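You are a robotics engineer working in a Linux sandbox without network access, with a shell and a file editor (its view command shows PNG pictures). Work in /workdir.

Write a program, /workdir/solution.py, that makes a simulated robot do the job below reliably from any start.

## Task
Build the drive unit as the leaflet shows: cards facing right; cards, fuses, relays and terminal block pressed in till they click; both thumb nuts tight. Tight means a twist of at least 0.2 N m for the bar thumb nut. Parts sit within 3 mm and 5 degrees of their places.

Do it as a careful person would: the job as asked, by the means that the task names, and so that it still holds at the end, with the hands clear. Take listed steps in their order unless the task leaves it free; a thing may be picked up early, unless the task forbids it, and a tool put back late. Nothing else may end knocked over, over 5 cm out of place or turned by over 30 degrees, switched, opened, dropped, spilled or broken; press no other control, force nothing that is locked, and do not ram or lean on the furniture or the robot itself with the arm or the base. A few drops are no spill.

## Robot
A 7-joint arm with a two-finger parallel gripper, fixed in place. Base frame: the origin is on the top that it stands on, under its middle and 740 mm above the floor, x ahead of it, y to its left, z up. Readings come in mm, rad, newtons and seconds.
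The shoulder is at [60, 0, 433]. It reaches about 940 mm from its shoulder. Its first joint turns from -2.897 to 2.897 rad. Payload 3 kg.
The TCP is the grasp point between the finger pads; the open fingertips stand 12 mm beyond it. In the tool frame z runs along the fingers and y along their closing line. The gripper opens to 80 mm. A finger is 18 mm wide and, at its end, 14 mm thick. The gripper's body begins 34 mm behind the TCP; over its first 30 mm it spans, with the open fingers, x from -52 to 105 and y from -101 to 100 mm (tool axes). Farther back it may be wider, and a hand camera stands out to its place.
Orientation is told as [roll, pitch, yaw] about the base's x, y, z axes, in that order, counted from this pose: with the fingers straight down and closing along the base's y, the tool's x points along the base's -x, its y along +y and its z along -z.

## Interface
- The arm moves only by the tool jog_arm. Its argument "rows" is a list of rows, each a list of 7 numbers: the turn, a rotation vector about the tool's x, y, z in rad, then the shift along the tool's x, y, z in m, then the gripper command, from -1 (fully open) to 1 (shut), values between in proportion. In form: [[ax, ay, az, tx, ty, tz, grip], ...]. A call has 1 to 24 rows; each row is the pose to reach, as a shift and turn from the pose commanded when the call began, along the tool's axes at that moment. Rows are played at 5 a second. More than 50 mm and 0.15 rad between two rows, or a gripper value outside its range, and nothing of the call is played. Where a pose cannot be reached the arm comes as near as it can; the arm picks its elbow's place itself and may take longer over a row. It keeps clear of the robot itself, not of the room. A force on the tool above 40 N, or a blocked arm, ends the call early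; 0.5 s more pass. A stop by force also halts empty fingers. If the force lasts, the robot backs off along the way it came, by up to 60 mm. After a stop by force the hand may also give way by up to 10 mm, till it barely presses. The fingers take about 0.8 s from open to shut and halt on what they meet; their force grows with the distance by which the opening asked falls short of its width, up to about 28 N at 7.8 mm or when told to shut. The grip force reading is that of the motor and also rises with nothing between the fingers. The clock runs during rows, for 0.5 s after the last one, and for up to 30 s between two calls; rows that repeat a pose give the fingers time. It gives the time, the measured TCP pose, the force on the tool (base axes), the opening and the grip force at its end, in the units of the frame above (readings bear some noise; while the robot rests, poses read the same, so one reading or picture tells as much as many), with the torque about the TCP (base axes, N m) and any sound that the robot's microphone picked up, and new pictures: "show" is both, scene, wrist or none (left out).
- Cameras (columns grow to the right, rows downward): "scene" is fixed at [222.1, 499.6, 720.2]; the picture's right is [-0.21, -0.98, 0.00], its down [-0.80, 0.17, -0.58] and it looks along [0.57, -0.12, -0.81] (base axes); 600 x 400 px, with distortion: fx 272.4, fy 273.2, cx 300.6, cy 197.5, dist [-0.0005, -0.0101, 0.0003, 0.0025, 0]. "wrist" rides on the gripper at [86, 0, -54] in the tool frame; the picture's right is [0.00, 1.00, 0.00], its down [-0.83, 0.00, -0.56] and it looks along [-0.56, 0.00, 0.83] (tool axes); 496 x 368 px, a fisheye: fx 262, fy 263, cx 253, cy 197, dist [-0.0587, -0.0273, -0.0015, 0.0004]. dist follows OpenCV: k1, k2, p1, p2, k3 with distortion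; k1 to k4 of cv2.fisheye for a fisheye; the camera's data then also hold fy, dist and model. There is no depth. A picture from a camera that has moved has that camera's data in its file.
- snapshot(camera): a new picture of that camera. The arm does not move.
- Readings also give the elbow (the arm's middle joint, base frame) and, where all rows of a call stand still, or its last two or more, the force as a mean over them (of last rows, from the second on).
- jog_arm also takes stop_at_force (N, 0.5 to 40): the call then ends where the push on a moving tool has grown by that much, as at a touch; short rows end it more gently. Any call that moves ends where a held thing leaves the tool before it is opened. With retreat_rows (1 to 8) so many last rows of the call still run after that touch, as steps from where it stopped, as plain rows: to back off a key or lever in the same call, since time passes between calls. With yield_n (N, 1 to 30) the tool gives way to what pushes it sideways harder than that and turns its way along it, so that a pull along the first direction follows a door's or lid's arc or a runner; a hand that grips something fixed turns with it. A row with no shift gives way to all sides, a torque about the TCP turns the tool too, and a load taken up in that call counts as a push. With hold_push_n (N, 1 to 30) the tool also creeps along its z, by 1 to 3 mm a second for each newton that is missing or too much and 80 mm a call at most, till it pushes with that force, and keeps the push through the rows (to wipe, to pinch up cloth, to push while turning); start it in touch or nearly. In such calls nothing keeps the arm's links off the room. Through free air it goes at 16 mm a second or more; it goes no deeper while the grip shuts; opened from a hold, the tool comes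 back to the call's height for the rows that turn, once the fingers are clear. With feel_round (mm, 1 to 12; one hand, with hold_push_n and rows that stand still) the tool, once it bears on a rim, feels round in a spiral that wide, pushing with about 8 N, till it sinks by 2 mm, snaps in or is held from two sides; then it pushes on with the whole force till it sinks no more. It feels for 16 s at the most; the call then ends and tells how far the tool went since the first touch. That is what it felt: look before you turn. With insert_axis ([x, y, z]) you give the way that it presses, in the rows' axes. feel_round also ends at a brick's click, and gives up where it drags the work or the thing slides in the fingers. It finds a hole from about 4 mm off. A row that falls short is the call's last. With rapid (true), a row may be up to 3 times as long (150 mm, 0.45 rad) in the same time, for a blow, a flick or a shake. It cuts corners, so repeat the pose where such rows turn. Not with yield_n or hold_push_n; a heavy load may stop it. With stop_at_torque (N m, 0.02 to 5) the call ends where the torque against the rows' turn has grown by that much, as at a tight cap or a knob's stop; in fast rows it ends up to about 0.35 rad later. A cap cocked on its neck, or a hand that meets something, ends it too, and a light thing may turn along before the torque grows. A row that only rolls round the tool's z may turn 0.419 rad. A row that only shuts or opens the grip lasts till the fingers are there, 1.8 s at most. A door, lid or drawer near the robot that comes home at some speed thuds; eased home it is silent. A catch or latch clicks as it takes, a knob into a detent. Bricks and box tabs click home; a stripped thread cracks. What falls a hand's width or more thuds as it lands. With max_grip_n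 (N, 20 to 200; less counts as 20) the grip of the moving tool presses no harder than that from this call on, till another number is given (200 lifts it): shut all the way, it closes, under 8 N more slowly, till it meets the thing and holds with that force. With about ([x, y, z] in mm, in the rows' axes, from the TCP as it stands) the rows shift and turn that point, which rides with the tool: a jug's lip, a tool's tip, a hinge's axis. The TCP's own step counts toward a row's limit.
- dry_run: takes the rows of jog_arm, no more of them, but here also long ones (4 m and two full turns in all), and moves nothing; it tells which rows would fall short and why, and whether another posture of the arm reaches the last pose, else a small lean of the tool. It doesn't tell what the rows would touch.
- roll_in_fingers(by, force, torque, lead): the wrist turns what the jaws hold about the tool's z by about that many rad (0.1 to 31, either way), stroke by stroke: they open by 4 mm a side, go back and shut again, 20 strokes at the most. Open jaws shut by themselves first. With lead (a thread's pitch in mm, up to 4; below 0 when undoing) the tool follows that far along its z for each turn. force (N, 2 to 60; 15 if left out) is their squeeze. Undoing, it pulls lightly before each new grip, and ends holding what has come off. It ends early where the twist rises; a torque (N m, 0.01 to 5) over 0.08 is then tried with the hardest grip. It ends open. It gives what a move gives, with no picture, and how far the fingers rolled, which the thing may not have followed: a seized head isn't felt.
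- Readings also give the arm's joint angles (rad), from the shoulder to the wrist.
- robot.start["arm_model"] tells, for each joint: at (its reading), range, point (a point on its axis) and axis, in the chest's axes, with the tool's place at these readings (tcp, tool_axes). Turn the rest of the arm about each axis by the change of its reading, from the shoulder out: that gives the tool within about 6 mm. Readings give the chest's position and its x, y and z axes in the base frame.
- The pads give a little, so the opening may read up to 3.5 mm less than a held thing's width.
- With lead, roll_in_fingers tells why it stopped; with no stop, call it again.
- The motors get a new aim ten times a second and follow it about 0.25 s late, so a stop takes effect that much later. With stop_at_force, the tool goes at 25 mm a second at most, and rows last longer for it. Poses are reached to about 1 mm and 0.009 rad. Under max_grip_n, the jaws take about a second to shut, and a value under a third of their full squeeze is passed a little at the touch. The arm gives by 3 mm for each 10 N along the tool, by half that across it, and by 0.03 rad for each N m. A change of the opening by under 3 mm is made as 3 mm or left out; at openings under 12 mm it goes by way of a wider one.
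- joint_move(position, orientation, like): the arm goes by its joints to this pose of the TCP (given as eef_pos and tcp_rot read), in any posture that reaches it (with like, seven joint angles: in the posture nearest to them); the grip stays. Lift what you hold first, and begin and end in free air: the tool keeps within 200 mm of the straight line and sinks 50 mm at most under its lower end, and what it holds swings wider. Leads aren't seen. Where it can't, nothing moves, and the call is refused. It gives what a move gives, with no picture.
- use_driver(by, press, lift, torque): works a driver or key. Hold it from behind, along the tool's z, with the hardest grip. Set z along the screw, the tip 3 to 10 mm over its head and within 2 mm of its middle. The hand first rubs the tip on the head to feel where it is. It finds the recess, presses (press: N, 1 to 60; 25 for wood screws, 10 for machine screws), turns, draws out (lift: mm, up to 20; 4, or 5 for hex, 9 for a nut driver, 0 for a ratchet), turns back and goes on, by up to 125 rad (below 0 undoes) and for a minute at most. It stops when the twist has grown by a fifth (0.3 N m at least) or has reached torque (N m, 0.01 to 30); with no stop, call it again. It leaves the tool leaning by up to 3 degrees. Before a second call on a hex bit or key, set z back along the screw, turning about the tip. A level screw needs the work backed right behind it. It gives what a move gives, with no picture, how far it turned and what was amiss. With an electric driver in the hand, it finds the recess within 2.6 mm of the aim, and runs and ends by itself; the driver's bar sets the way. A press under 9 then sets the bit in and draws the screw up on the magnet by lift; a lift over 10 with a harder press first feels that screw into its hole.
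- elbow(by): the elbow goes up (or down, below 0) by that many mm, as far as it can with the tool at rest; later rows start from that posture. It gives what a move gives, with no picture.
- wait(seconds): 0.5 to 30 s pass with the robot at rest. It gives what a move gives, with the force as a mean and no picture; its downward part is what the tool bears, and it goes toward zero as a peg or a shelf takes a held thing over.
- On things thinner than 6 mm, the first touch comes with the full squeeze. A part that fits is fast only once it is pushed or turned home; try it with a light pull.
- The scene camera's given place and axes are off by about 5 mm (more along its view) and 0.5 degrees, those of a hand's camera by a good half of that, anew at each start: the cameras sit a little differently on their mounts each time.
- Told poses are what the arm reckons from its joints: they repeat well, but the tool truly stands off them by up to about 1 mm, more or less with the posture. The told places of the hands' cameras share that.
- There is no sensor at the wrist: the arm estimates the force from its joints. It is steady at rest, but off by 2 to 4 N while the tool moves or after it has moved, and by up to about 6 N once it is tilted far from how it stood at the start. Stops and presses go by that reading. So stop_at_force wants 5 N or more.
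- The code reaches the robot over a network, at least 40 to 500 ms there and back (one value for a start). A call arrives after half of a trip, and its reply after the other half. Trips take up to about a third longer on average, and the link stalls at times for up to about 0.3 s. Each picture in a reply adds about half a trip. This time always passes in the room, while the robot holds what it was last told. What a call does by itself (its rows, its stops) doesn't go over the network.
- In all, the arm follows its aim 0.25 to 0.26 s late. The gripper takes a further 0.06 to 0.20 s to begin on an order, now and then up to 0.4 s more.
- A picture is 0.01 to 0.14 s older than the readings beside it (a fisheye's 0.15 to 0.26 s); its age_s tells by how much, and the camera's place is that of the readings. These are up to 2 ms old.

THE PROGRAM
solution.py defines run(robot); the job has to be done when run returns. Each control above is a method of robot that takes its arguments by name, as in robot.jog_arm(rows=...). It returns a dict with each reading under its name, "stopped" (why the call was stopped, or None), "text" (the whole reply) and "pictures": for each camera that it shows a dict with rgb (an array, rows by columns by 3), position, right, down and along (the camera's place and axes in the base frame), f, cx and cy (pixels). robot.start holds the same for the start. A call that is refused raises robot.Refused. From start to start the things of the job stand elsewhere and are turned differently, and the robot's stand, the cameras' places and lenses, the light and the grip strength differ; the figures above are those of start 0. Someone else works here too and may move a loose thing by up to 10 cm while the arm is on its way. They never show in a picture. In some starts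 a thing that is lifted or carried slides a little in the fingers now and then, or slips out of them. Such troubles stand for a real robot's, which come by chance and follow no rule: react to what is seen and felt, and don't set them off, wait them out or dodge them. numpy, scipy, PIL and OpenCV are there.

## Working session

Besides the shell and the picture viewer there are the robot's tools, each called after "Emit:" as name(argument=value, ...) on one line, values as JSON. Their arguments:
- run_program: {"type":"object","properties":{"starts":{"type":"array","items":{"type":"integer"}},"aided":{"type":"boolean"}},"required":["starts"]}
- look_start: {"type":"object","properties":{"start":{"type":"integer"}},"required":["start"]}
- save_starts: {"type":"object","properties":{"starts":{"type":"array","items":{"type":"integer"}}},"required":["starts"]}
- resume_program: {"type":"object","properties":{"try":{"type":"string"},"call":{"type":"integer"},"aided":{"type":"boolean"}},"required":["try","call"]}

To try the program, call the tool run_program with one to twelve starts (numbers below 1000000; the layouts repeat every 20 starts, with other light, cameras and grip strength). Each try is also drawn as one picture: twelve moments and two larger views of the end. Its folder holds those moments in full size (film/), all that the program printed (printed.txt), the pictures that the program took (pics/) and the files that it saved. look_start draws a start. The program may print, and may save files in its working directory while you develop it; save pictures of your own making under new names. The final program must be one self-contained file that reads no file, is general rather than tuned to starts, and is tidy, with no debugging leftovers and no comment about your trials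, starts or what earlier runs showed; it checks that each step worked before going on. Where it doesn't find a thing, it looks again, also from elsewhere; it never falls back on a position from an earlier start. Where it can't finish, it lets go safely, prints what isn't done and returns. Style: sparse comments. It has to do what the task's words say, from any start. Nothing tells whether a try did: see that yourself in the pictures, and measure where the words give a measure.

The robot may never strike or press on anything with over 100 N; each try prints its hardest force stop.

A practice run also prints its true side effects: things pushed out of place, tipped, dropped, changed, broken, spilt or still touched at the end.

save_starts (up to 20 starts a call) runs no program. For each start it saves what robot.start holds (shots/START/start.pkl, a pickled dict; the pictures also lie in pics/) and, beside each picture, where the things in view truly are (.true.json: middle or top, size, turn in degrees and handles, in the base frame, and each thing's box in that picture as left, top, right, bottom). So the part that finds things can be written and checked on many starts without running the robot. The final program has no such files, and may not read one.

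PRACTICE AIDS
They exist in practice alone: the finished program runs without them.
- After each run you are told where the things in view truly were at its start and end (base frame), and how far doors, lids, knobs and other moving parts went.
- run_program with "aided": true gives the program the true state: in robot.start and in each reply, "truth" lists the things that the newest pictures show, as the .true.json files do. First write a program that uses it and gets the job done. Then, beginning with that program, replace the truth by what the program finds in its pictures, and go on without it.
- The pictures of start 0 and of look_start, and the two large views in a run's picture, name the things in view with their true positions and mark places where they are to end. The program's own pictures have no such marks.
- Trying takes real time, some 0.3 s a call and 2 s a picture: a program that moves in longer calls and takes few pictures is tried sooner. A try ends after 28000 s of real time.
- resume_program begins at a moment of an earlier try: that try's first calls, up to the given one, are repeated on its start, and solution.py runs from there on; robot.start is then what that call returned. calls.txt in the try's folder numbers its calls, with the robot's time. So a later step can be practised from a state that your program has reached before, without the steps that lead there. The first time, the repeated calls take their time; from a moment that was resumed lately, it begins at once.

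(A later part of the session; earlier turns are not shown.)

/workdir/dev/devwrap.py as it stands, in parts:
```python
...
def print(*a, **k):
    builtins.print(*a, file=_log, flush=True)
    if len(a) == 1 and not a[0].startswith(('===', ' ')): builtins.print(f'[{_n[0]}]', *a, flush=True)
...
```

```bash
cd /workdir; ls runs | tail -5; grep -h NUT runs/029_start111/log.txt | cut -c1-1500
```

```text
028_start113
028_start114
029_start111
029_start114
029_start116
NUT down (25.0, -0.01, np.float64(-51.5), 38.9, 0.1)
NUT run [(54.0, 0.09, np.float64(-49.2), 25.0, 33.9), (50.0, 0.01, np.float64(-46.3), 25.0, 34.3), (47.0, 0.1, np.float64(-44.0), 25.0, 33.9), (45.0, 0.04, np.float64(-41.5), 25.0, 33.4), (42.0, -0.04, np.float64(-38.7), 25.0, 34.2), (42.0, -0.16, np.float64(-36.1), 24.8, 33.7), (40.0, 0.19, np.float64(-33.8), 24.6, 33.6), (38.0, -0.04, np.float64(-31.4), 24.6, 33.9), (35.0, 0.15, np.float64(-28.7), 24.6, 33.9), (32.0, 0.14, np.float64(-26.5), 24.6, 33.7), (30.0, 0.13, np.float64(-24.4), 24.6, 34.3), (27.0, 0.35, np.float64(-21.6), 24.6, 33.6), (25.0, 0.36, np.float64(-19.4), 24.8, 34.0), (23.0, 0.3, np.float64(-17.2), 24.8, 34.7), (23.0, 0.24, np.float64(-14.7), 25.0, 33.9), (23.0, 0.01, np.float64(-12.2), 25.2, 34.0), (23.0, 0.28, np.float64(-10.0), 25.2, 34.1), (22.0, 0.1, np.float64(-7.6), 25.2, 33.7), (22.0, -0.05, np.float64(-5.2), 25.0, 33.8), (22.0, 0.12, np.float64(-2.4), 24.8, 33.6), (22.0, 0.07, np.float64(-0.1), 24.6, 34.2), (22.0, 0.17, np.float64(2.3), 24.6, 34.0), (22.0, 0.27, np.float64(4.3), 24.8, 33.6), (22.0, 0.16, np.float64(6.7), 25.0, 34.0), (22.0, 0.1, np.float64(9.0), 25.2, 34.0), (21.0, 0.09, np.float64(11.2), 25.2, 34.4), (21.0, 0.19, np.float64(13.5), 25.2, 34.3), (21.0, 0.23, np.float64(16.0), 25.0, 34.1), (21.0, 0.01, np.float64(18.4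), 24.8, 34.0), (21.0, 0.04, np.float64(20.5), 24.8, 34.1)]
NUT run [(58.0, -0.27, np.float64(-38.7), 25.0, 34.0), (54.0, -0.23, np.float64(-36.1), 25.0, 34.1), (51.0, -0.08, np.float64(-33.4), 25.0, 33.9), (47.0, 0.1, np.float64(-30.8), 25.0, 34.1), (44.0, 0.1, np.float64(-28.3), 25.0, 34.4), (41.0, 0.21, np.float64(-25.9), 25.0, 34.6), (37.0, 0.33, np.float64(-23.4), 25.0, 34.5), (34.0, 0.18, np.float64(-20.9), 25.0, 33.8), (31.0, 0.14, np.float64(-18.7), 25.2, 34.6), (31.0, 0.16, np.float64(-16.2), 25.2, 34.1), (30.0, -0.04, np.float64(-13.8), 25.2, 33.9), (30.0, -0.23, np.float64(-11.3), 25.2, 34.1), (30.0, -0.01, np.float64(-9.0), 25.0, 33.8), (30.0, -0.05, np.float64(-6.3), 24.8, 33.9), (30.0, 0.15, np.float64(-4.3), 24.6, 34.1), (29.0, 0.17, np.float64(-2.1), 24.6, 33.8), (27.0, 0.26, np.float64(0.0), 24.6, 33.9), (24.0, 0.35, np.float64(2.2), 24.8, 34.1), (23.0, 0.23, np.float64(4.6), 24.8, 33.8), (23.0, 0.38, np.float64(7.1), 25.2, 34.2), (23.0, -0.03, np.float64(9.5), 25.2, 34.5), (23.0, 0.17, np.float64(11.9), 25.2, 33.9), (23.0, 0.08, np.float64(14.1), 25.2, 34.2), (23.0, -0.06, np.float64(16.4), 25.0, 33.8), (23.0, 0.01, np.float64(18.7), 24.8, 34.2), (23.0, 0.12, np.float64(20.9), 24.6, 34.4), (23.0, 0.29, np.float64(23.1), 24.8, 33.6), (22.0, 0.25, np.float64(25.4), 24.8, 34.0), (22.0, 0.31, np.float64(27.7), 25.2, 34.1), (22.0, 0.21, np.float64(29.8), 25.2, 33.8)]
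NUT roll 0.25 0.035 the twist at the wrist rose to the torque asked for False (22.0, 0.08, np.float64(-46.8), 39.9, 0.0)
NUT roll 0.35 2.007 None False (21.0, -0.01, np.float64(-27.4), 39.5, 0.1)
NUT roll 0.5 2.007 None False (21.0, 0.0, np.float64(-21.7), 39.5, 0.1)
NUT roll 0.7 2.007 None False (21.0, 0.01, np.float64(-19.5), 39.5, 0.0)
NUT down (28.0, -0.04, np.float64(-64.2), 39.9, 0.1)
NUT run [(64.0, 0.09, np.float64(-61.9), 25.0, 34.0), (60.0, -0.06, np.float64(-58.9), 25.0, 34.1), (57.0, 0.18, np.float64(-56.3), 25.0, 33.9), (54.0, -0.08, np.float64(-53.2), 25.0, 33.3), (50.0, -0.09, np.float64(-49.9), 25.0, 33.8), (47.0, -0.14, np.float64(-47.2), 25.0, 34.4), (44.0, -0.06, np.float64(-44.3), 25.0, 34.3), (42.0, -0.14, np.float64(-41.5), 25.0, 34.5), (41.0, -0.08, np.float64(-38.5), 24.8, 34.0), (40.0, 0.21, np.float64(-35.8), 24.6, 34.1), (37.0, 0.07, np.float64(-32.9), 24.6, 34.0), (34.0, -0.03, np.float64(-30.1), 24.6, 33.8), (32.0, 0.26, np.float64(-27.5), 24.6, 33.7), (29.0, 0.02, np.float64(-24.8), 24.6, 33.9), (26.0, 0.29, np.float64(-22.0), 24.6, 33.8), (24.0, 0.27, np.float64(-19.2), 24.6, 34.3), (22.0, 0.27, np.float64(-16.5), 24.8, 34.0), (22.0, 0.29, np.float64(-13.5), 25.0, 34.0), (22.0, 0.01, np.float64(-10.7), 25.2, 34.3), (22.0, 0.08, np.float64(-7.9), 25.2, 33.5), (22.0, 0.11, np.float64(-4.9), 25.2, 33.2), (22.0, 0.01, np.float64(-1.9), 25.0, 33.8), (22.0, -0.15, np.float64(1.0), 24.8, 34.0), (22.0, 0.04, np.float64(3.6), 24.8, 34.1), (22.0, 0.18, np.float64(6.1), 24.8, 34.2), (21.0, 0.22, np.float64(8.6), 24.8, 33.3), (21.0, 0.22, np.float64(11.7), 25.0, 34.3), (21.0, 0.12, np.float64(14.8), 25.2, 34.0), (21.0, 0.05, np.float64(17.0), 25.2, 33.7), (21.0, -0.17, np.float64(19.9), 25.2, 33.7)]
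NUT run [(67.0, -0.01, np.float64(-49.6), 25.2, 34.1), (64.0, -0.03, np.float64(-46.8), 25.2, 33.8), (60.0, -0.15, np.float64(-43.8), 25.2, 34.4), (57.0, -0.07, np.float64(-40.9), 25.2, 34.1), (53.0, -0.07, np.float64(-38.1), 25.2, 34.0), (50.0, -0.05, np.float64(-35.2), 25.2, 34.4), (46.0, 0.06, np.float64(-32.3), 25.2, 34.1), (43.0, -0.11, np.float64(-29.7), 25.2, 34.1), (40.0, -0.01, np.float64(-26.9), 25.2, 34.2), (36.0, 0.06, np.float64(-24.1), 25.2, 34.1), (33.0, 0.09, np.float64(-21.1), 25.2, 33.8), (30.0, 0.18, np.float64(-18.8), 25.2, 34.1), (28.0, 0.02, np.float64(-15.8), 25.2, 34.2), (28.0, 0.22, np.float64(-13.2), 25.2, 33.7), (28.0, 0.01, np.float64(-10.1), 25.2, 33.9), (28.0, -0.04, np.float64(-7.4), 25.0, 33.9), (28.0, -0.05, np.float64(-4.5), 24.8, 34.0), (28.0, 0.23, np.float64(-1.4), 24.8, 34.3), (27.0, 0.14, np.float64(0.9), 24.6, 34.0), (25.0, 0.24, np.float64(3.8), 24.6, 34.6), (23.0, 0.09, np.float64(6.4), 24.8, 34.3), (23.0, 0.34, np.float64(9.3), 25.0, 33.3), (22.0, 0.03, np.float64(11.9), 25.2, 33.9), (22.0, 0.05, np.float64(15.2), 25.2, 34.3), (22.0, 0.08, np.float64(18.1), 25.2, 33.9), (22.0, 0.06, np.float64(20.7), 25.2, 34.1), (22.0, -0.31, np.float64(23.6), 25.0, 34.2), (22.0, -0.05, np.float64(26.3), 24.8, 33.9), (22.0, 0.08, np.float64(28.9), 24.8, 34.1), (22.0, 0.34, np.float64(31.0), 24.8, 33.8)]
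NUT roll 0.25 2.007 None False (21.0, 0.05, np.float64(-35.6), 38.9, 0.1)
NUT roll 0.35 2.007 None False (21.0, -0.1, np.float64(-34.6), 40.1, 0.1)
NUT roll 0.5 2.007 None False (21.0, -0.14, np.float64(-34.6), 40.1, 0.0)
NUT roll 0.7 2.007 None False (21.0, -0.01, np.float64(-34.6), 40.1, 0.0)
```

```bash
cd /workdir/dev; wc -l core.py model.py eyes.py arm.py plan.py job.py; cat x7.py
```

```text
  320 core.py
  164 model.py
  250 eyes.py
  170 arm.py
  123 plan.py
  532 job.py
 1559 total

# angle against torque
def tighten(j, nut):
    arm = j.arm; arm.jaws(38)
    j.go(at(*nut.centre[:2], nut.centre[2] + 35, bearing_of(nut.centre)) @ DOWN); arm.straighten(); arm.roll(-3.1 - arm.wrist)
    def down():
        fit([j.look()], j.things, [Doubt(j.chassis, SHIFTED), Doubt(nut, (.5, .5, 3, .005, .005, .01))], (4, 2, 1))
        goal = at(*nut.pose[:3, 3], unfolded(arm.pose)[6]) @ at(z=18.5) @ DOWN
        arm.settle(raised(goal, 22), 1.8); arm.gently(goal); arm.settle(goal, .7)
    def angle(r):
        t = [t for t in r.get('truth', []) if 'nut' in t['name'] and np.linalg.norm(np.array(t['centre'])[:2] - r['eef_pos'][:2]) < 20]
        return t[0]['yaw'] if t else np.nan
    def turn(a):
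        r = arm.call('jog_arm', rows=[[0, 0, a, 0, 0, 0, arm.grip]], show='wrist'); return angle(r), r['ft_torque'][2], round(np.degrees(arm.wrist), 1), arm.width, r['finger_force']
    down(); j.run_down(60); nut.local = nut.seat
    arm.roll(-1 - arm.wrist); down(); print('NUT down', turn(.01))
    for rep in range(2):
        arm.jaws(0); arm.roll(-.9); arm.jaws(38); arm.roll(.9 - .2 * rep); arm.jaws(0)
        print('NUT run', [turn(.06) for _ in range(30)]); arm.jaws(38); arm.roll(-1 - arm.wrist)
    for q in (.25, .35, .5, .7):
        r = arm.call('roll_in_fingers', by=2, force=25, torque=q, lead=1); arm.opening = arm.width; arm.jaws(max(arm.width, 38)); arm.roll(-1 - arm.wrist)
        print('NUT roll', q, r['fingers rolled'], r['stopped'], 'crack' in r['text'], turn(.01))
    arm.shift((0, 0, 25))
Job.tighten = tighten
```

```bash
cd /workdir; cat > dev/q40.py <<'E'
import re,numpy as np
for s in (111,114,116):
    for l in open(f'/workdir/runs/029_start{s}/log.txt'):
        if l.startswith('NUT run'):
            a=np.array(eval(l[8:].replace('np.float64','').replace('nan','np.nan')))
            print(s,'ang',' '.join('%3d'%x for x in a[:,0]))
            print(s,'trq',' '.join('%3d'%(100*x) for x in a[:,1]), 'F',a[:,4].mean().round(1))
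        elif l.startswith('NUT'): print(s,l.strip().replace('np.float64','')[:150])
E
python3 dev/q40.py | tail -36; grep -n "def tighten" -A60 dev/job.py | head -90
```

```text
114 NUT down (-19.0, 0.1, (-61.4), 38.9, 0.0)
114 ang  30  26  23  19  16  13   9   6   2  -1  -4  -6  -6  -8 -11 -13 -16 -18 -21 -23 -23 -23 -23 -24 -24 -24 -24 -24 -24 -24
114 trq -10  -5   9   5  -3  -5   0   5   9  18  14   8 -16  12  23  16  13  11  27  38  25  34  19  23  23   1   7  36  48  26 F 28.9
114 ang  21  18  14  11   8   4   1  -3  -6 -10 -13 -16 -16 -16 -17 -17 -17 -17 -18 -21 -23 -23 -23 -23 -24 -24 -24 -24 -24 -25
114 trq   2   1  11 -12  -2   7 -22  -1   8  15  28  32  24   5  12  19  -4  23  35  36  34  31  40  19  23  16  27   9  31  33 F 29.0
114 NUT roll 0.25 0.297 the twist at the wrist rose to the torque asked for False (-25.0, -0.04, (-42.7), 39.8, 0.1)
114 NUT roll 0.35 2.007 None False (-26.0, 0.11, (-26.6), 39.4, 0.0)
114 NUT roll 0.5 2.007 None False (-26.0, 0.07, (-23.0), 40.2, 0.0)
114 NUT roll 0.7 2.007 None False (-27.0, 0.02, (-21.5), 39.4, 0.0)
114 NUT down (-19.0, -0.06, (-56.7), 39.8, 0.0)
114 ang  21  18  14  11   8   4   1  -2  -4  -4  -7  -9 -12 -14 -17 -20 -22 -23 -23 -23 -23 -23 -23 -23 -23 -24 -24 -24 -24 -24
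114 trq   0   3   8  12  14  14  15   0  12  -4   5   6   4  16  14  34  37  23  12  23  19   9  -3   7  17  37  37  27  -1  16 F 29.0
114 ang  -1  -4  -7 -11 -14 -16 -17 -17 -17 -17 -17 -17 -19 -21 -23 -23 -23 -23 -23 -23 -23 -23 -24 -24 -24 -24 -24 -24 -24 -24
114 trq  16  21  22  16  20  13   4  19  21   5 -15   6  24  31  28  30   1  17  23  13 -17   8  39  44  28  19  17  20  12   5 F 29.0
114 NUT roll 0.25 0.017 the twist at the wrist rose to the torque asked for False (-25.0, -0.09, (-52.1), 38.9, 0.1)
114 NUT roll 0.35 2.007 None False (-25.0, -0.07, (-37.7), 39.8, 0.1)
114 NUT roll 0.5 2.007 None False (-25.0, 0.02, (-35.0), 39.3, 0.0)
114 NUT roll 0.7 2.007 None False (-26.0, -0.04, (-34.1), 39.1, 0.0)
116 NUT down (27.0, 0.1, (-57.6), 39.6, 0.1)
116 ang  75  72  68  65  62  58  55  52  48  45  42  39  36  33  30  28  25  23  20  18  15  13  13  12  12  12  12  12  12  12
116 trq  -8   6  -8  -6   6  18  -3  -9   7  13  -2  -1   8  19  25  31  28  32  45  52  46  64  38  36  57  23  11  20  15  27 F 44.0
116 ang  39  36  32  29  26  23  20  19  19  19  19  19  19  18  16  14  13  12  12  12  12  12  12  12  12  11  11  11  11  11
116 trq  14  13  27  24  17  36  38  49  27  31  12   3  35  43  34  70  43  49  35  13  25  16  13  38  37  28  36  41  47  28 F 44.0
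116 NUT roll 0.25 0.035 the twist at the wrist rose to the torque asked for False (11.0, 0.09, (-47.5), 38.7, 0.1)
116 NUT roll 0.35 2.007 None False (10.0, -0.02, (-27.3), 39.0, 0.1)
116 NUT roll 0.5 2.007 None False (10.0, 0.12, (-22.2), 39.3, 0.0)
116 NUT roll 0.7 2.007 None False (9.0, 0.04, (-19.7), 38.7, 0.1)
116 NUT down (25.0, 0.06, (-62.8), 39.8, 0.0)
116 ang  71  68  65  61  58  54  51  48  44  41  37  35  34  31  29  26  24  21  19  16  14  14  14  13  13  13  13  13  13  13
116 trq   3   4  -8   4  14  23  24 -12   3   4  22  15   7  11  19  23  19  25  45  53  61  50  38  21  21  31  22  16  38  61 F 44.0
116 ang  44  40  37  34  30  27  24  21  21  20  20  20  20  20  19  17  14  14  13  13  13  13  13  13  13  13  12  12  12  12
116 trq   5  16   3   1  19  32  15  36  21  19  15  -2  11  33  44  51  60  50  54  46  35  14  10   1  31  56  43  44  35  28 F 43.9
116 NUT roll 0.25 0.035 the twist at the wrist rose to the torque asked for False (12.0, 0.18, (-51.9), 39.6, 0.2)
116 NUT roll 0.35 2.007 None False (11.0, 0.05, (-37.8), 38.7, 0.2)
116 NUT roll 0.5 2.007 None False (11.0, 0.0, (-35.3), 39.3, 0.0)
116 NUT roll 0.7 2.007 None False (11.0, 0.01, (-34.7), 39.4, 0.2)
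381:    def tighten(self, nut):
382-        """Runs the nut down, then turns it on with the hardest grip and measures the twist that it takes."""
383-        arm = self.arm
384-        arm.jaws(38)
385-        self.go(at(*nut.centre[:2], nut.centre[2] + 35, bearing_of(nut.centre)) @ DOWN)
386-        arm.straighten()
387-        for _ in range(5):
388-            arm.roll(-1 - arm.wrist)
389-            idle = np.mean([arm.roll(.07) for _ in range(4)])
390-            fit([self.look()], self.things, [Doubt(self.chassis, SHIFTED), Doubt(nut, (.5, .5, 3, .005, .005, .01))], (4, 2, 1))
391-            goal = at(*nut.pose[:3, 3], unfolded(arm.pose)[6]) @ at(z=18.5) @ DOWN
392-            arm.settle(raised(goal, 22), 1.8)
393-            arm.gently(goal)
394-            arm.settle(goal, .7)
395-            arm.jaws(0)
396-            if not self.gripping():
397-                self.lose(nut)
398-                raise Trouble('it is not on its stud')
399-            gap, twists = (nut.local - nut.seat)[2, 3], [0]
400-            while gap < 2 and len(twists) <= 12 and max(twists) < .5:
401-                twists.append(arm.roll(.07) - idle)
402-            print('   twists', idle, np.round(twists, 2), nut.local[:3, 3] - nut.seat[:3, 3])
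403-            if max(twists) > .27:
404-                return self.let_go(nut, self.chassis, nut.seat)
405-            self.run_down(12 + 2 * np.pi * max(gap, 0))
406-            nut.local = nut.seat
407-        raise Trouble('it did not come tight')
408-
409-    def beds(self, part, stances):
410-        """Poses of the part on bare stretches of the board, those near it and in easy reach first."""
411-        points = self.relief(part).clearings(np.linalg.norm(np.ptp(part.hull, axis=0)) / 2 + 15)
412-        world = apply(self.board.pose, points)
413-        effort = abs(np.linalg.norm(world, axis=1) - 550) + .7 * np.linalg.norm(world - part.centre, axis=1)
414-        spots = [at(*point, yaw) @ stance @ frame(-part.middle)
415-                 for point in points[np.argsort(effort)[:5]] for stance in stances for yaw in EIGHTHS]
416-        return [raised(spot, FLOOR - apply(spot, part.hull)[:, 2].min()) for spot in spots]
417-
418-    def stands(self, part):
419-        """Poses on the board in which the part can be left upright."""
420-        if part.kind.rest == 'floor':
421-            return self.beds(part, STANCES[:1])
422-        loose = [other.centre for other in self.things[2:] if other is not part and other.carrier is self.board]
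423-        return [at(*peer.home[:3, 3], yaw) for yaw in (0, np.pi) for peer in self.parts if peer.kind.rest == part.kind.rest
424-                and all(np.linalg.norm((centre - apply(self.board.pose, peer.home[:3, 3]))[:2]) > 45 for centre in loose)]
425-
426-    def fetch(self, part):
427-        """Gets the part into the hand in a grasp that suits its seat, or else moves it a step nearer to that."""
428-        relief, seat, every = self.relief(part), self.chassis.pose @ part.seat, grasps(part.kind)
429-        wanted = self.usable(relief, seat, every, 6)
430-        for origin in part.twins(FUSE.rolls if part.kind is FUSE else ALL_ROUND):
431-            grasp = self.choose_grasp(part, relief, origin, seat, self.usable(relief, origin, wanted, 10))
432-            if grasp:
433-                part.pose, self.detour = origin, False
434-                return self.pick(part, grasp)
435-        first = self.usable(relief, part.pose, every, 10)
436-        for spots in (self.stands(part), self.beds(part, STANCES[:5])) if first else ():
437-            onward = {}
438-            for spot in spots:
439-                place = self.board.pose @ spot
440-                if self.usable(relief, place, wanted, 10):
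441-                    choices = self.usable(relief, place, every, 6)
```

```bash
cd /workdir; cat > dev/q40.py <<'E'
import re,numpy as np
for s in (114,116):
    for l in open(f'/workdir/runs/029_start{s}/log.txt'):
        if l.startswith('NUT run'):
            a=np.array(eval(l[8:].replace('np.float64','').replace('nan','np.nan')))
            print(s,'ang',' '.join('%3d'%x for x in a[:,0]))
            print(s,'wid',' '.join('%3d'%round(10*x-240) for x in a[:,3]), 'F',a[:,4].mean().round(1))
E
python3 dev/q40.py | tail -36; head -c 1500 runs/027_start111/log.txt; cat dev/arm.py
```

```text
114 ang  30  26  23  19  16  13   9   6   2  -1  -4  -6  -6  -8 -11 -13 -16 -18 -21 -23 -23 -23 -23 -24 -24 -24 -24 -24 -24 -24
114 wid  11  11  11  11  11  11  11  11  11  11  11   9   8   8   8   8   8   8   8   8  11  12  13  13  12   9   8   8   8  11 F 28.9
114 ang  21  18  14  11   8   4   1  -3  -6 -10 -13 -16 -16 -16 -17 -17 -17 -17 -18 -21 -23 -23 -23 -23 -24 -24 -24 -24 -24 -25
114 wid  11  11  11  11  11  11  11  11  11  11  11  12  13  13  12  11   8   8   8   8   8  11  12  13  13  12  11   8   8   8 F 29.0
114 ang  21  18  14  11   8   4   1  -2  -4  -4  -7  -9 -12 -14 -17 -20 -22 -23 -23 -23 -23 -23 -23 -23 -23 -24 -24 -24 -24 -24
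114 wid  11  11  11  11  11  11  11  11  11   8   8   8   8   8   8   8   8   9  11  12  13  12  11   8   8   8   9  11  12  13 F 29.0
114 ang  -1  -4  -7 -11 -14 -16 -17 -17 -17 -17 -17 -17 -19 -21 -23 -23 -23 -23 -23 -23 -23 -23 -24 -24 -24 -24 -24 -24 -24 -24
114 wid  11  11  11  11  11  11  12  12  11   9   8   8   8   8   9  11  12  13  12  11   9   8   8   8  11  12  13  13  11   9 F 29.0
116 ang  75  72  68  65  62  58  55  52  48  45  42  39  36  33  30  28  25  23  20  18  15  13  13  12  12  12  12  12  12  12
116 wid   6   6   6   6   6   6   6   6   6   6   6   4   4   4   4   4   4   4   4   4   4   6   8  10  10  10  10   7   4   4 F 44.0
116 ang  39  36  32  29  26  23  20  19  19  19  19  19  19  18  16  14  13  12  12  12  12  12  12  12  12  11  11  11  11  11
116 wid  10   8   8  10  10  10  10  10  10  10   8   6   4   4   4   6   7  10  10  10  10   7   4   4   4   6  10  10  10  10 F 44.0
116 ang  71  68  65  61  58  54  51  48  44  41  37  35  34  31  29  26  24  21  19  16  14  14  14  13  13  13  13  13  13  13
116 wid   7   7   7   7   7   7   7   6   6   6   6   6   4   4   4   4   4   4   4   4   6   8  10  10  10  10   6   4   4   6 F 44.0
116 ang  44  40  37  34  30  27  24  21  21  20  20  20  20  20  19  17  14  14  13  13  13  13  13  13  13  13  12  12  12  12
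116 wid  10  10  10  10  10  10  10  10  10  10  10   7   4   4   4   4   6   7  10  10  10  10   7   4   4   4   7  10  10  10 F 43.9
1 1s find_kit 2 tcp [263.7 406.9 340.3] F [ 1.3  0.9 -0.6] w 80.0 
2 5s find_kit 11 tcp [367.  204.9 339.5] F [-0.7  0.  -0.1] w 80.0 
3 6s look.look 1 tcp [366.5 205.3 339.7] F [-0.1  0.2 -0.1] w 80.0 
   fit kit board [-4.8 -3.2 -4.6 -3.4  1.3 -0.2] 7.3s
   like chassis [72]
4 15s calibrate.go 18 tcp [  1.1 -59.9 169.6] F [-0.4  0.4  1.6] w 80.0 q [ 0.7  0.4 -0.3  2.4  0.3  0.4 -2.2] 
5 16s look.look 1 tcp [  1.2 -59.8 169.4] F [-0.9  0.6  1.6] w 80.0 
   fit chassis [ 2.2  0.6  1.  -0.3 -8.  -0.8] 6.7s
6 21s calibrate.go 16 tcp [ 60.3  -9.9 170.5] F [-0.8 -0.7  0.2] w 80.0 q [ 1.1  0.5 -0.6  2.2  0.6  0.5 -0.7] 
7 22s look.look 1 tcp [ 60.2  -9.9 170.5] F [-1.1 -0.8  0.2] w 80.0 
   fit chassis [ 0.8  1.9  1.1 -5.2 -1.3 -1.8] 4.5s
8 27s calibrate.go 16 tcp [ -0.   40.  170.1] F [ 1.  -1.1  0.2] w 80.0 q [ 1.5  0.5 -0.9  2.4  0.9  0.5  0.8] 
9 28s look.look 1 tcp [ -0.   40.  170.1] F [ 0.7 -1.1 -0. ] w 80.0 
   fit chassis [ 1.2  2.5  1.1  2.9  4.1 -1.9] 5.9s
10 33s calibrate.go 16 tcp [-100.7    0.8  170.5] F [1.8 1.3 1.3] w 80.0 q [ 1.2  0.2 -0.7  2.7  0.5  0.3 -0.7] 
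11 34s look.look 1 tcp [-100.6    0.8  170.4] F [1.8 1.2 1.2] w 80.0 
   fit chassis [ 1.1  0.7  1.  -5.6 -2.4 -2. ] 6.8s
MOUNT [-1.76  2.44 -2.44 -0.88  8.74 -1.22] board [489.36 226.86  -0.04  -0.    -0.     0.78]
=== part 0 fuse call 11 real 62s cpu 13s
12 dry every row is in reach 5.9s
   grasp (array([ 0.,  8., -0.]), array([-0. , -1.7, 16.9]), 10)
13 45s fetch.pick 1 tcp [-100.1    2.1  167.5] F [1.8 

# ---------------------------------------------------------------- the arm

class Trouble(Exception):
    """A step did not go as planned; looking and trying again may mend it."""


def bearing_of(point):
    """The direction of a point from the shoulder."""
    return np.arctan2(point[1], point[0] - 60)


def unfolded(pose):
    """A tool pose as position, lean from straight down, and yaw within the last joint's range."""
    axis = np.cross((0, 0, -1), pose[:3, 2])
    lean = axis * np.arccos(np.clip(-pose[2, 2], -1, 1)) / (np.linalg.norm(axis) + 1e-12)
    level = frame(turn=-lean) @ pose @ DOWN
    middle = bearing_of(pose[:, 3]) + np.pi / 4
    return np.r_[pose[:3, 3], lean, middle + (np.arctan2(level[1, 0], level[0, 0]) - middle + np.pi) % (2 * np.pi) - np.pi]


def folded(values):
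    return frame(values[:3], values[3:6]) @ at(yaw=values[6]) @ DOWN


def between(start, goal, step, turn):
    a, b = unfolded(start), unfolded(goal)
    count = int(max(np.linalg.norm((b - a)[:3]) / step, np.linalg.norm((b - a)[3:6]) / turn + abs(b - a)[6] / turn))
    return [folded(values) for values in np.linspace(a, b, count + 2)]


class Arm:
    def __init__(self, robot):
        self.robot, self.reply = robot, robot.start
        self.opening = self.reply['grip_width']
        self.clicked = False
        model = self.reply['arm_model']
        chest = np.array(self.reply['chest position'])
        self.zero = np.array(model['at'])
        self.low, self.high = np.array(model['range']).T
        self.low[3:5], self.high[4] = (.7, -1.3), 1.3  # elbow not stretched, wrist not turned over
        self.axes = np.array(model['axis']) / np.linalg.norm(model['axis'], axis=1, keepdims=True)
        self.pivots = model['point'] + chest
        self.tool = frame(model['tcp'] + chest, Rotation.from_matrix(np.transpose(model['tool_axes'])).as_rotvec())

    @property
    def pose(self):
        return frame(self.reply['eef_pos'], Rotation.from_euler('xyz', self.reply['tcp_rot']).as_rotvec()) @ DOWN

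    @property
    def push(self):
        return self.reply['ft_force'][2]

    @property
    def width(self):
        return self.reply['grip_width']

    @property
    def wrist(self):
        return self.reply['joint angles'][6]

    @property
    def grip(self):
        return float(np.clip(1 - self.opening / 40, -1, 1))

    def ask(self, control, **arguments):
        try:
            return getattr(self.robot, control)(**arguments)
        except self.robot.Refused as refusal:
            raise Trouble(f'a move was refused ({refusal})') from None

    def call(self, control, **arguments):
        self.reply = self.ask(control, **arguments)
        self.clicked |= 'snap' in self.reply['text'] or 'click' in self.reply['text']
        stopped = self.reply['stopped'] or ''
        if 'left the tool' in stopped:
            raise Trouble('it slipped out of the fingers')
        if 'passed its limit' in stopped or 'blocked' in stopped:
            raise Trouble('the hand met something')
        return self.reply

    def forward(self, joints):
        """Tool poses and Jacobians (lengths in units of 300 mm) for rows of joint angles."""
        T, axes, pivots = np.tile(np.eye(4), (len(joints), 1, 1)), [], []
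        for axis, pivot, angles in zip(self.axes, self.pivots, (joints - self.zero).T):
            axes.append(T[:, :3, :3] @ axis)
            pivots.append(T[:, :3, :3] @ pivot + T[:, :3, 3])
            turn = np.tile(np.eye(4), (len(joints), 1, 1))
            turn[:, :3, :3] = Rotation.from_rotvec(np.outer(angles, axis)).as_matrix()
            turn[:, :3, 3] = pivot - turn[:, :3, :3] @ pivot
            T = T @ turn
        T = T @ self.tool
        return T, np.concatenate([np.cross(axes, T[:, :3, 3] - pivots) / 300, axes], 2).transpose(1, 2, 0)

    def postures(self, goals):
        """Elbow-up joint angles for the goals, and how far they stay from a limit (below 0: out of reach)."""
        goals = np.array(goals)
        joints = np.tile((0, .3, 0, 2, 0, .8, 0), (len(goals), 1))
        joints[:, 0] = bearing_of(goals[:, :, 3].T)
        joints[:, 6] = joints[:, 0] - [unfolded(goal)[6] for goal in goals]
        unwound = np.pi - .2 - abs(joints[:, 6] + np.pi / 4)
        for k in range(30):
            T, J = self.forward(joints)
            miss = np.c_[(goals[:, :3, 3] - T[:, :3, 3]) / 300,
                         Rotation.from_matrix(goals[:, :3, :3] @ T[:, :3, :3].transpose(0, 2, 1)).as_rotvec()]
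            ease = (joints * (0, 0, -.4, 0, -.1, 0, 0))[..., None] * (k < 24)
            Jt = J.transpose(0, 2, 1)
            step = (ease + Jt @ np.linalg.solve(J @ Jt + 1e-3 * np.eye(6), miss[..., None] - J @ ease))[..., 0]
            joints = np.clip(joints + step / np.maximum(1, abs(step).max(1, keepdims=True) / .4), self.low, self.high)
        margin = np.c_[joints - self.low, self.high - joints, unwound].min(1)
        return joints, np.where(np.linalg.norm(miss, axis=1) < .003, margin, -1)

    def rows(self, poses):
        twists = [twist_of(inv(self.pose) @ pose) for pose in poses]
        return [[*twist[3:].tolist(), *(twist[:3] / 1000).tolist(), self.grip] for twist in twists]

    def can_follow(self, way):
        way = [way[k] for k in np.unique(np.linspace(0, len(way) - 1, 24).round().astype(int))]
        return 'every row is in reach' in self.ask('dry_run', rows=self.rows(way))['text']

    def follow(self, way, step=40, **options):
        """Goes through the poses; False if a touch ended the move first."""
        way = [pose for a, b in zip([self.pose] + way, way) for pose in between(a, b, step, .125)[1:]]
        for k in range(0, len(way), 24):
            reply = self.call('jog_arm', rows=self.rows(way[k:k + 24]), **options)
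            if 'out of reach' in reply['text']:
                raise Trouble('a pose was out of reach')
            if reply['stopped']:
                return False
        return True

    def gently(self, goal, force=11):
        if not self.follow([goal], 10, stop_at_force=force):
            raise Trouble('the hand touched something')

    def shift(self, vector):
        self.follow([frame(vector) @ self.pose])

    def toward(self, goal):
        """A share of the way to the goal: the joints stick, and a full correction overshoots."""
        return self.pose @ moved(.35 * twist_of(inv(self.pose) @ goal))

    def settle(self, goal, tolerance, points=np.zeros((1, 3))):
        """Corrects till these points of the tool frame are where the goal puts them."""
        for _ in range(5):
            miss = abs(apply(goal, points) - apply(self.pose, points)).max(0)
            if (miss < (tolerance, tolerance, .9)).all():
                break
            self.follow([goal if miss.max() > 1.8 else self.toward(goal)])

    def roll(self, angle):
        """Turns the hand about its own axis; returns the twist that it then feels."""
        steps = np.linspace(0, angle, int(abs(angle) / .3) + 2)[1:].tolist()
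        return self.call('jog_arm', rows=[[0, 0, step, 0, 0, 0, self.grip] for step in steps])['ft_torque'][2]

    def stay(self, **options):
        return self.call('jog_arm', rows=self.rows([self.pose]), **options)

    def jaws(self, opening):
        if opening != self.opening:
            self.opening = opening
            self.stay()

    def straighten(self):
        """Brings a strayed elbow back; for use in free air."""
        (joints,), (margin,) = self.postures([self.pose])
        if margin > 0 and abs(joints - self.reply['joint angles']).max() > .35:
            with contextlib.suppress(Trouble):
                self.call('joint_move', position=self.reply['eef_pos'], orientation=self.reply['tcp_rot'], like=joints.tolist())
```

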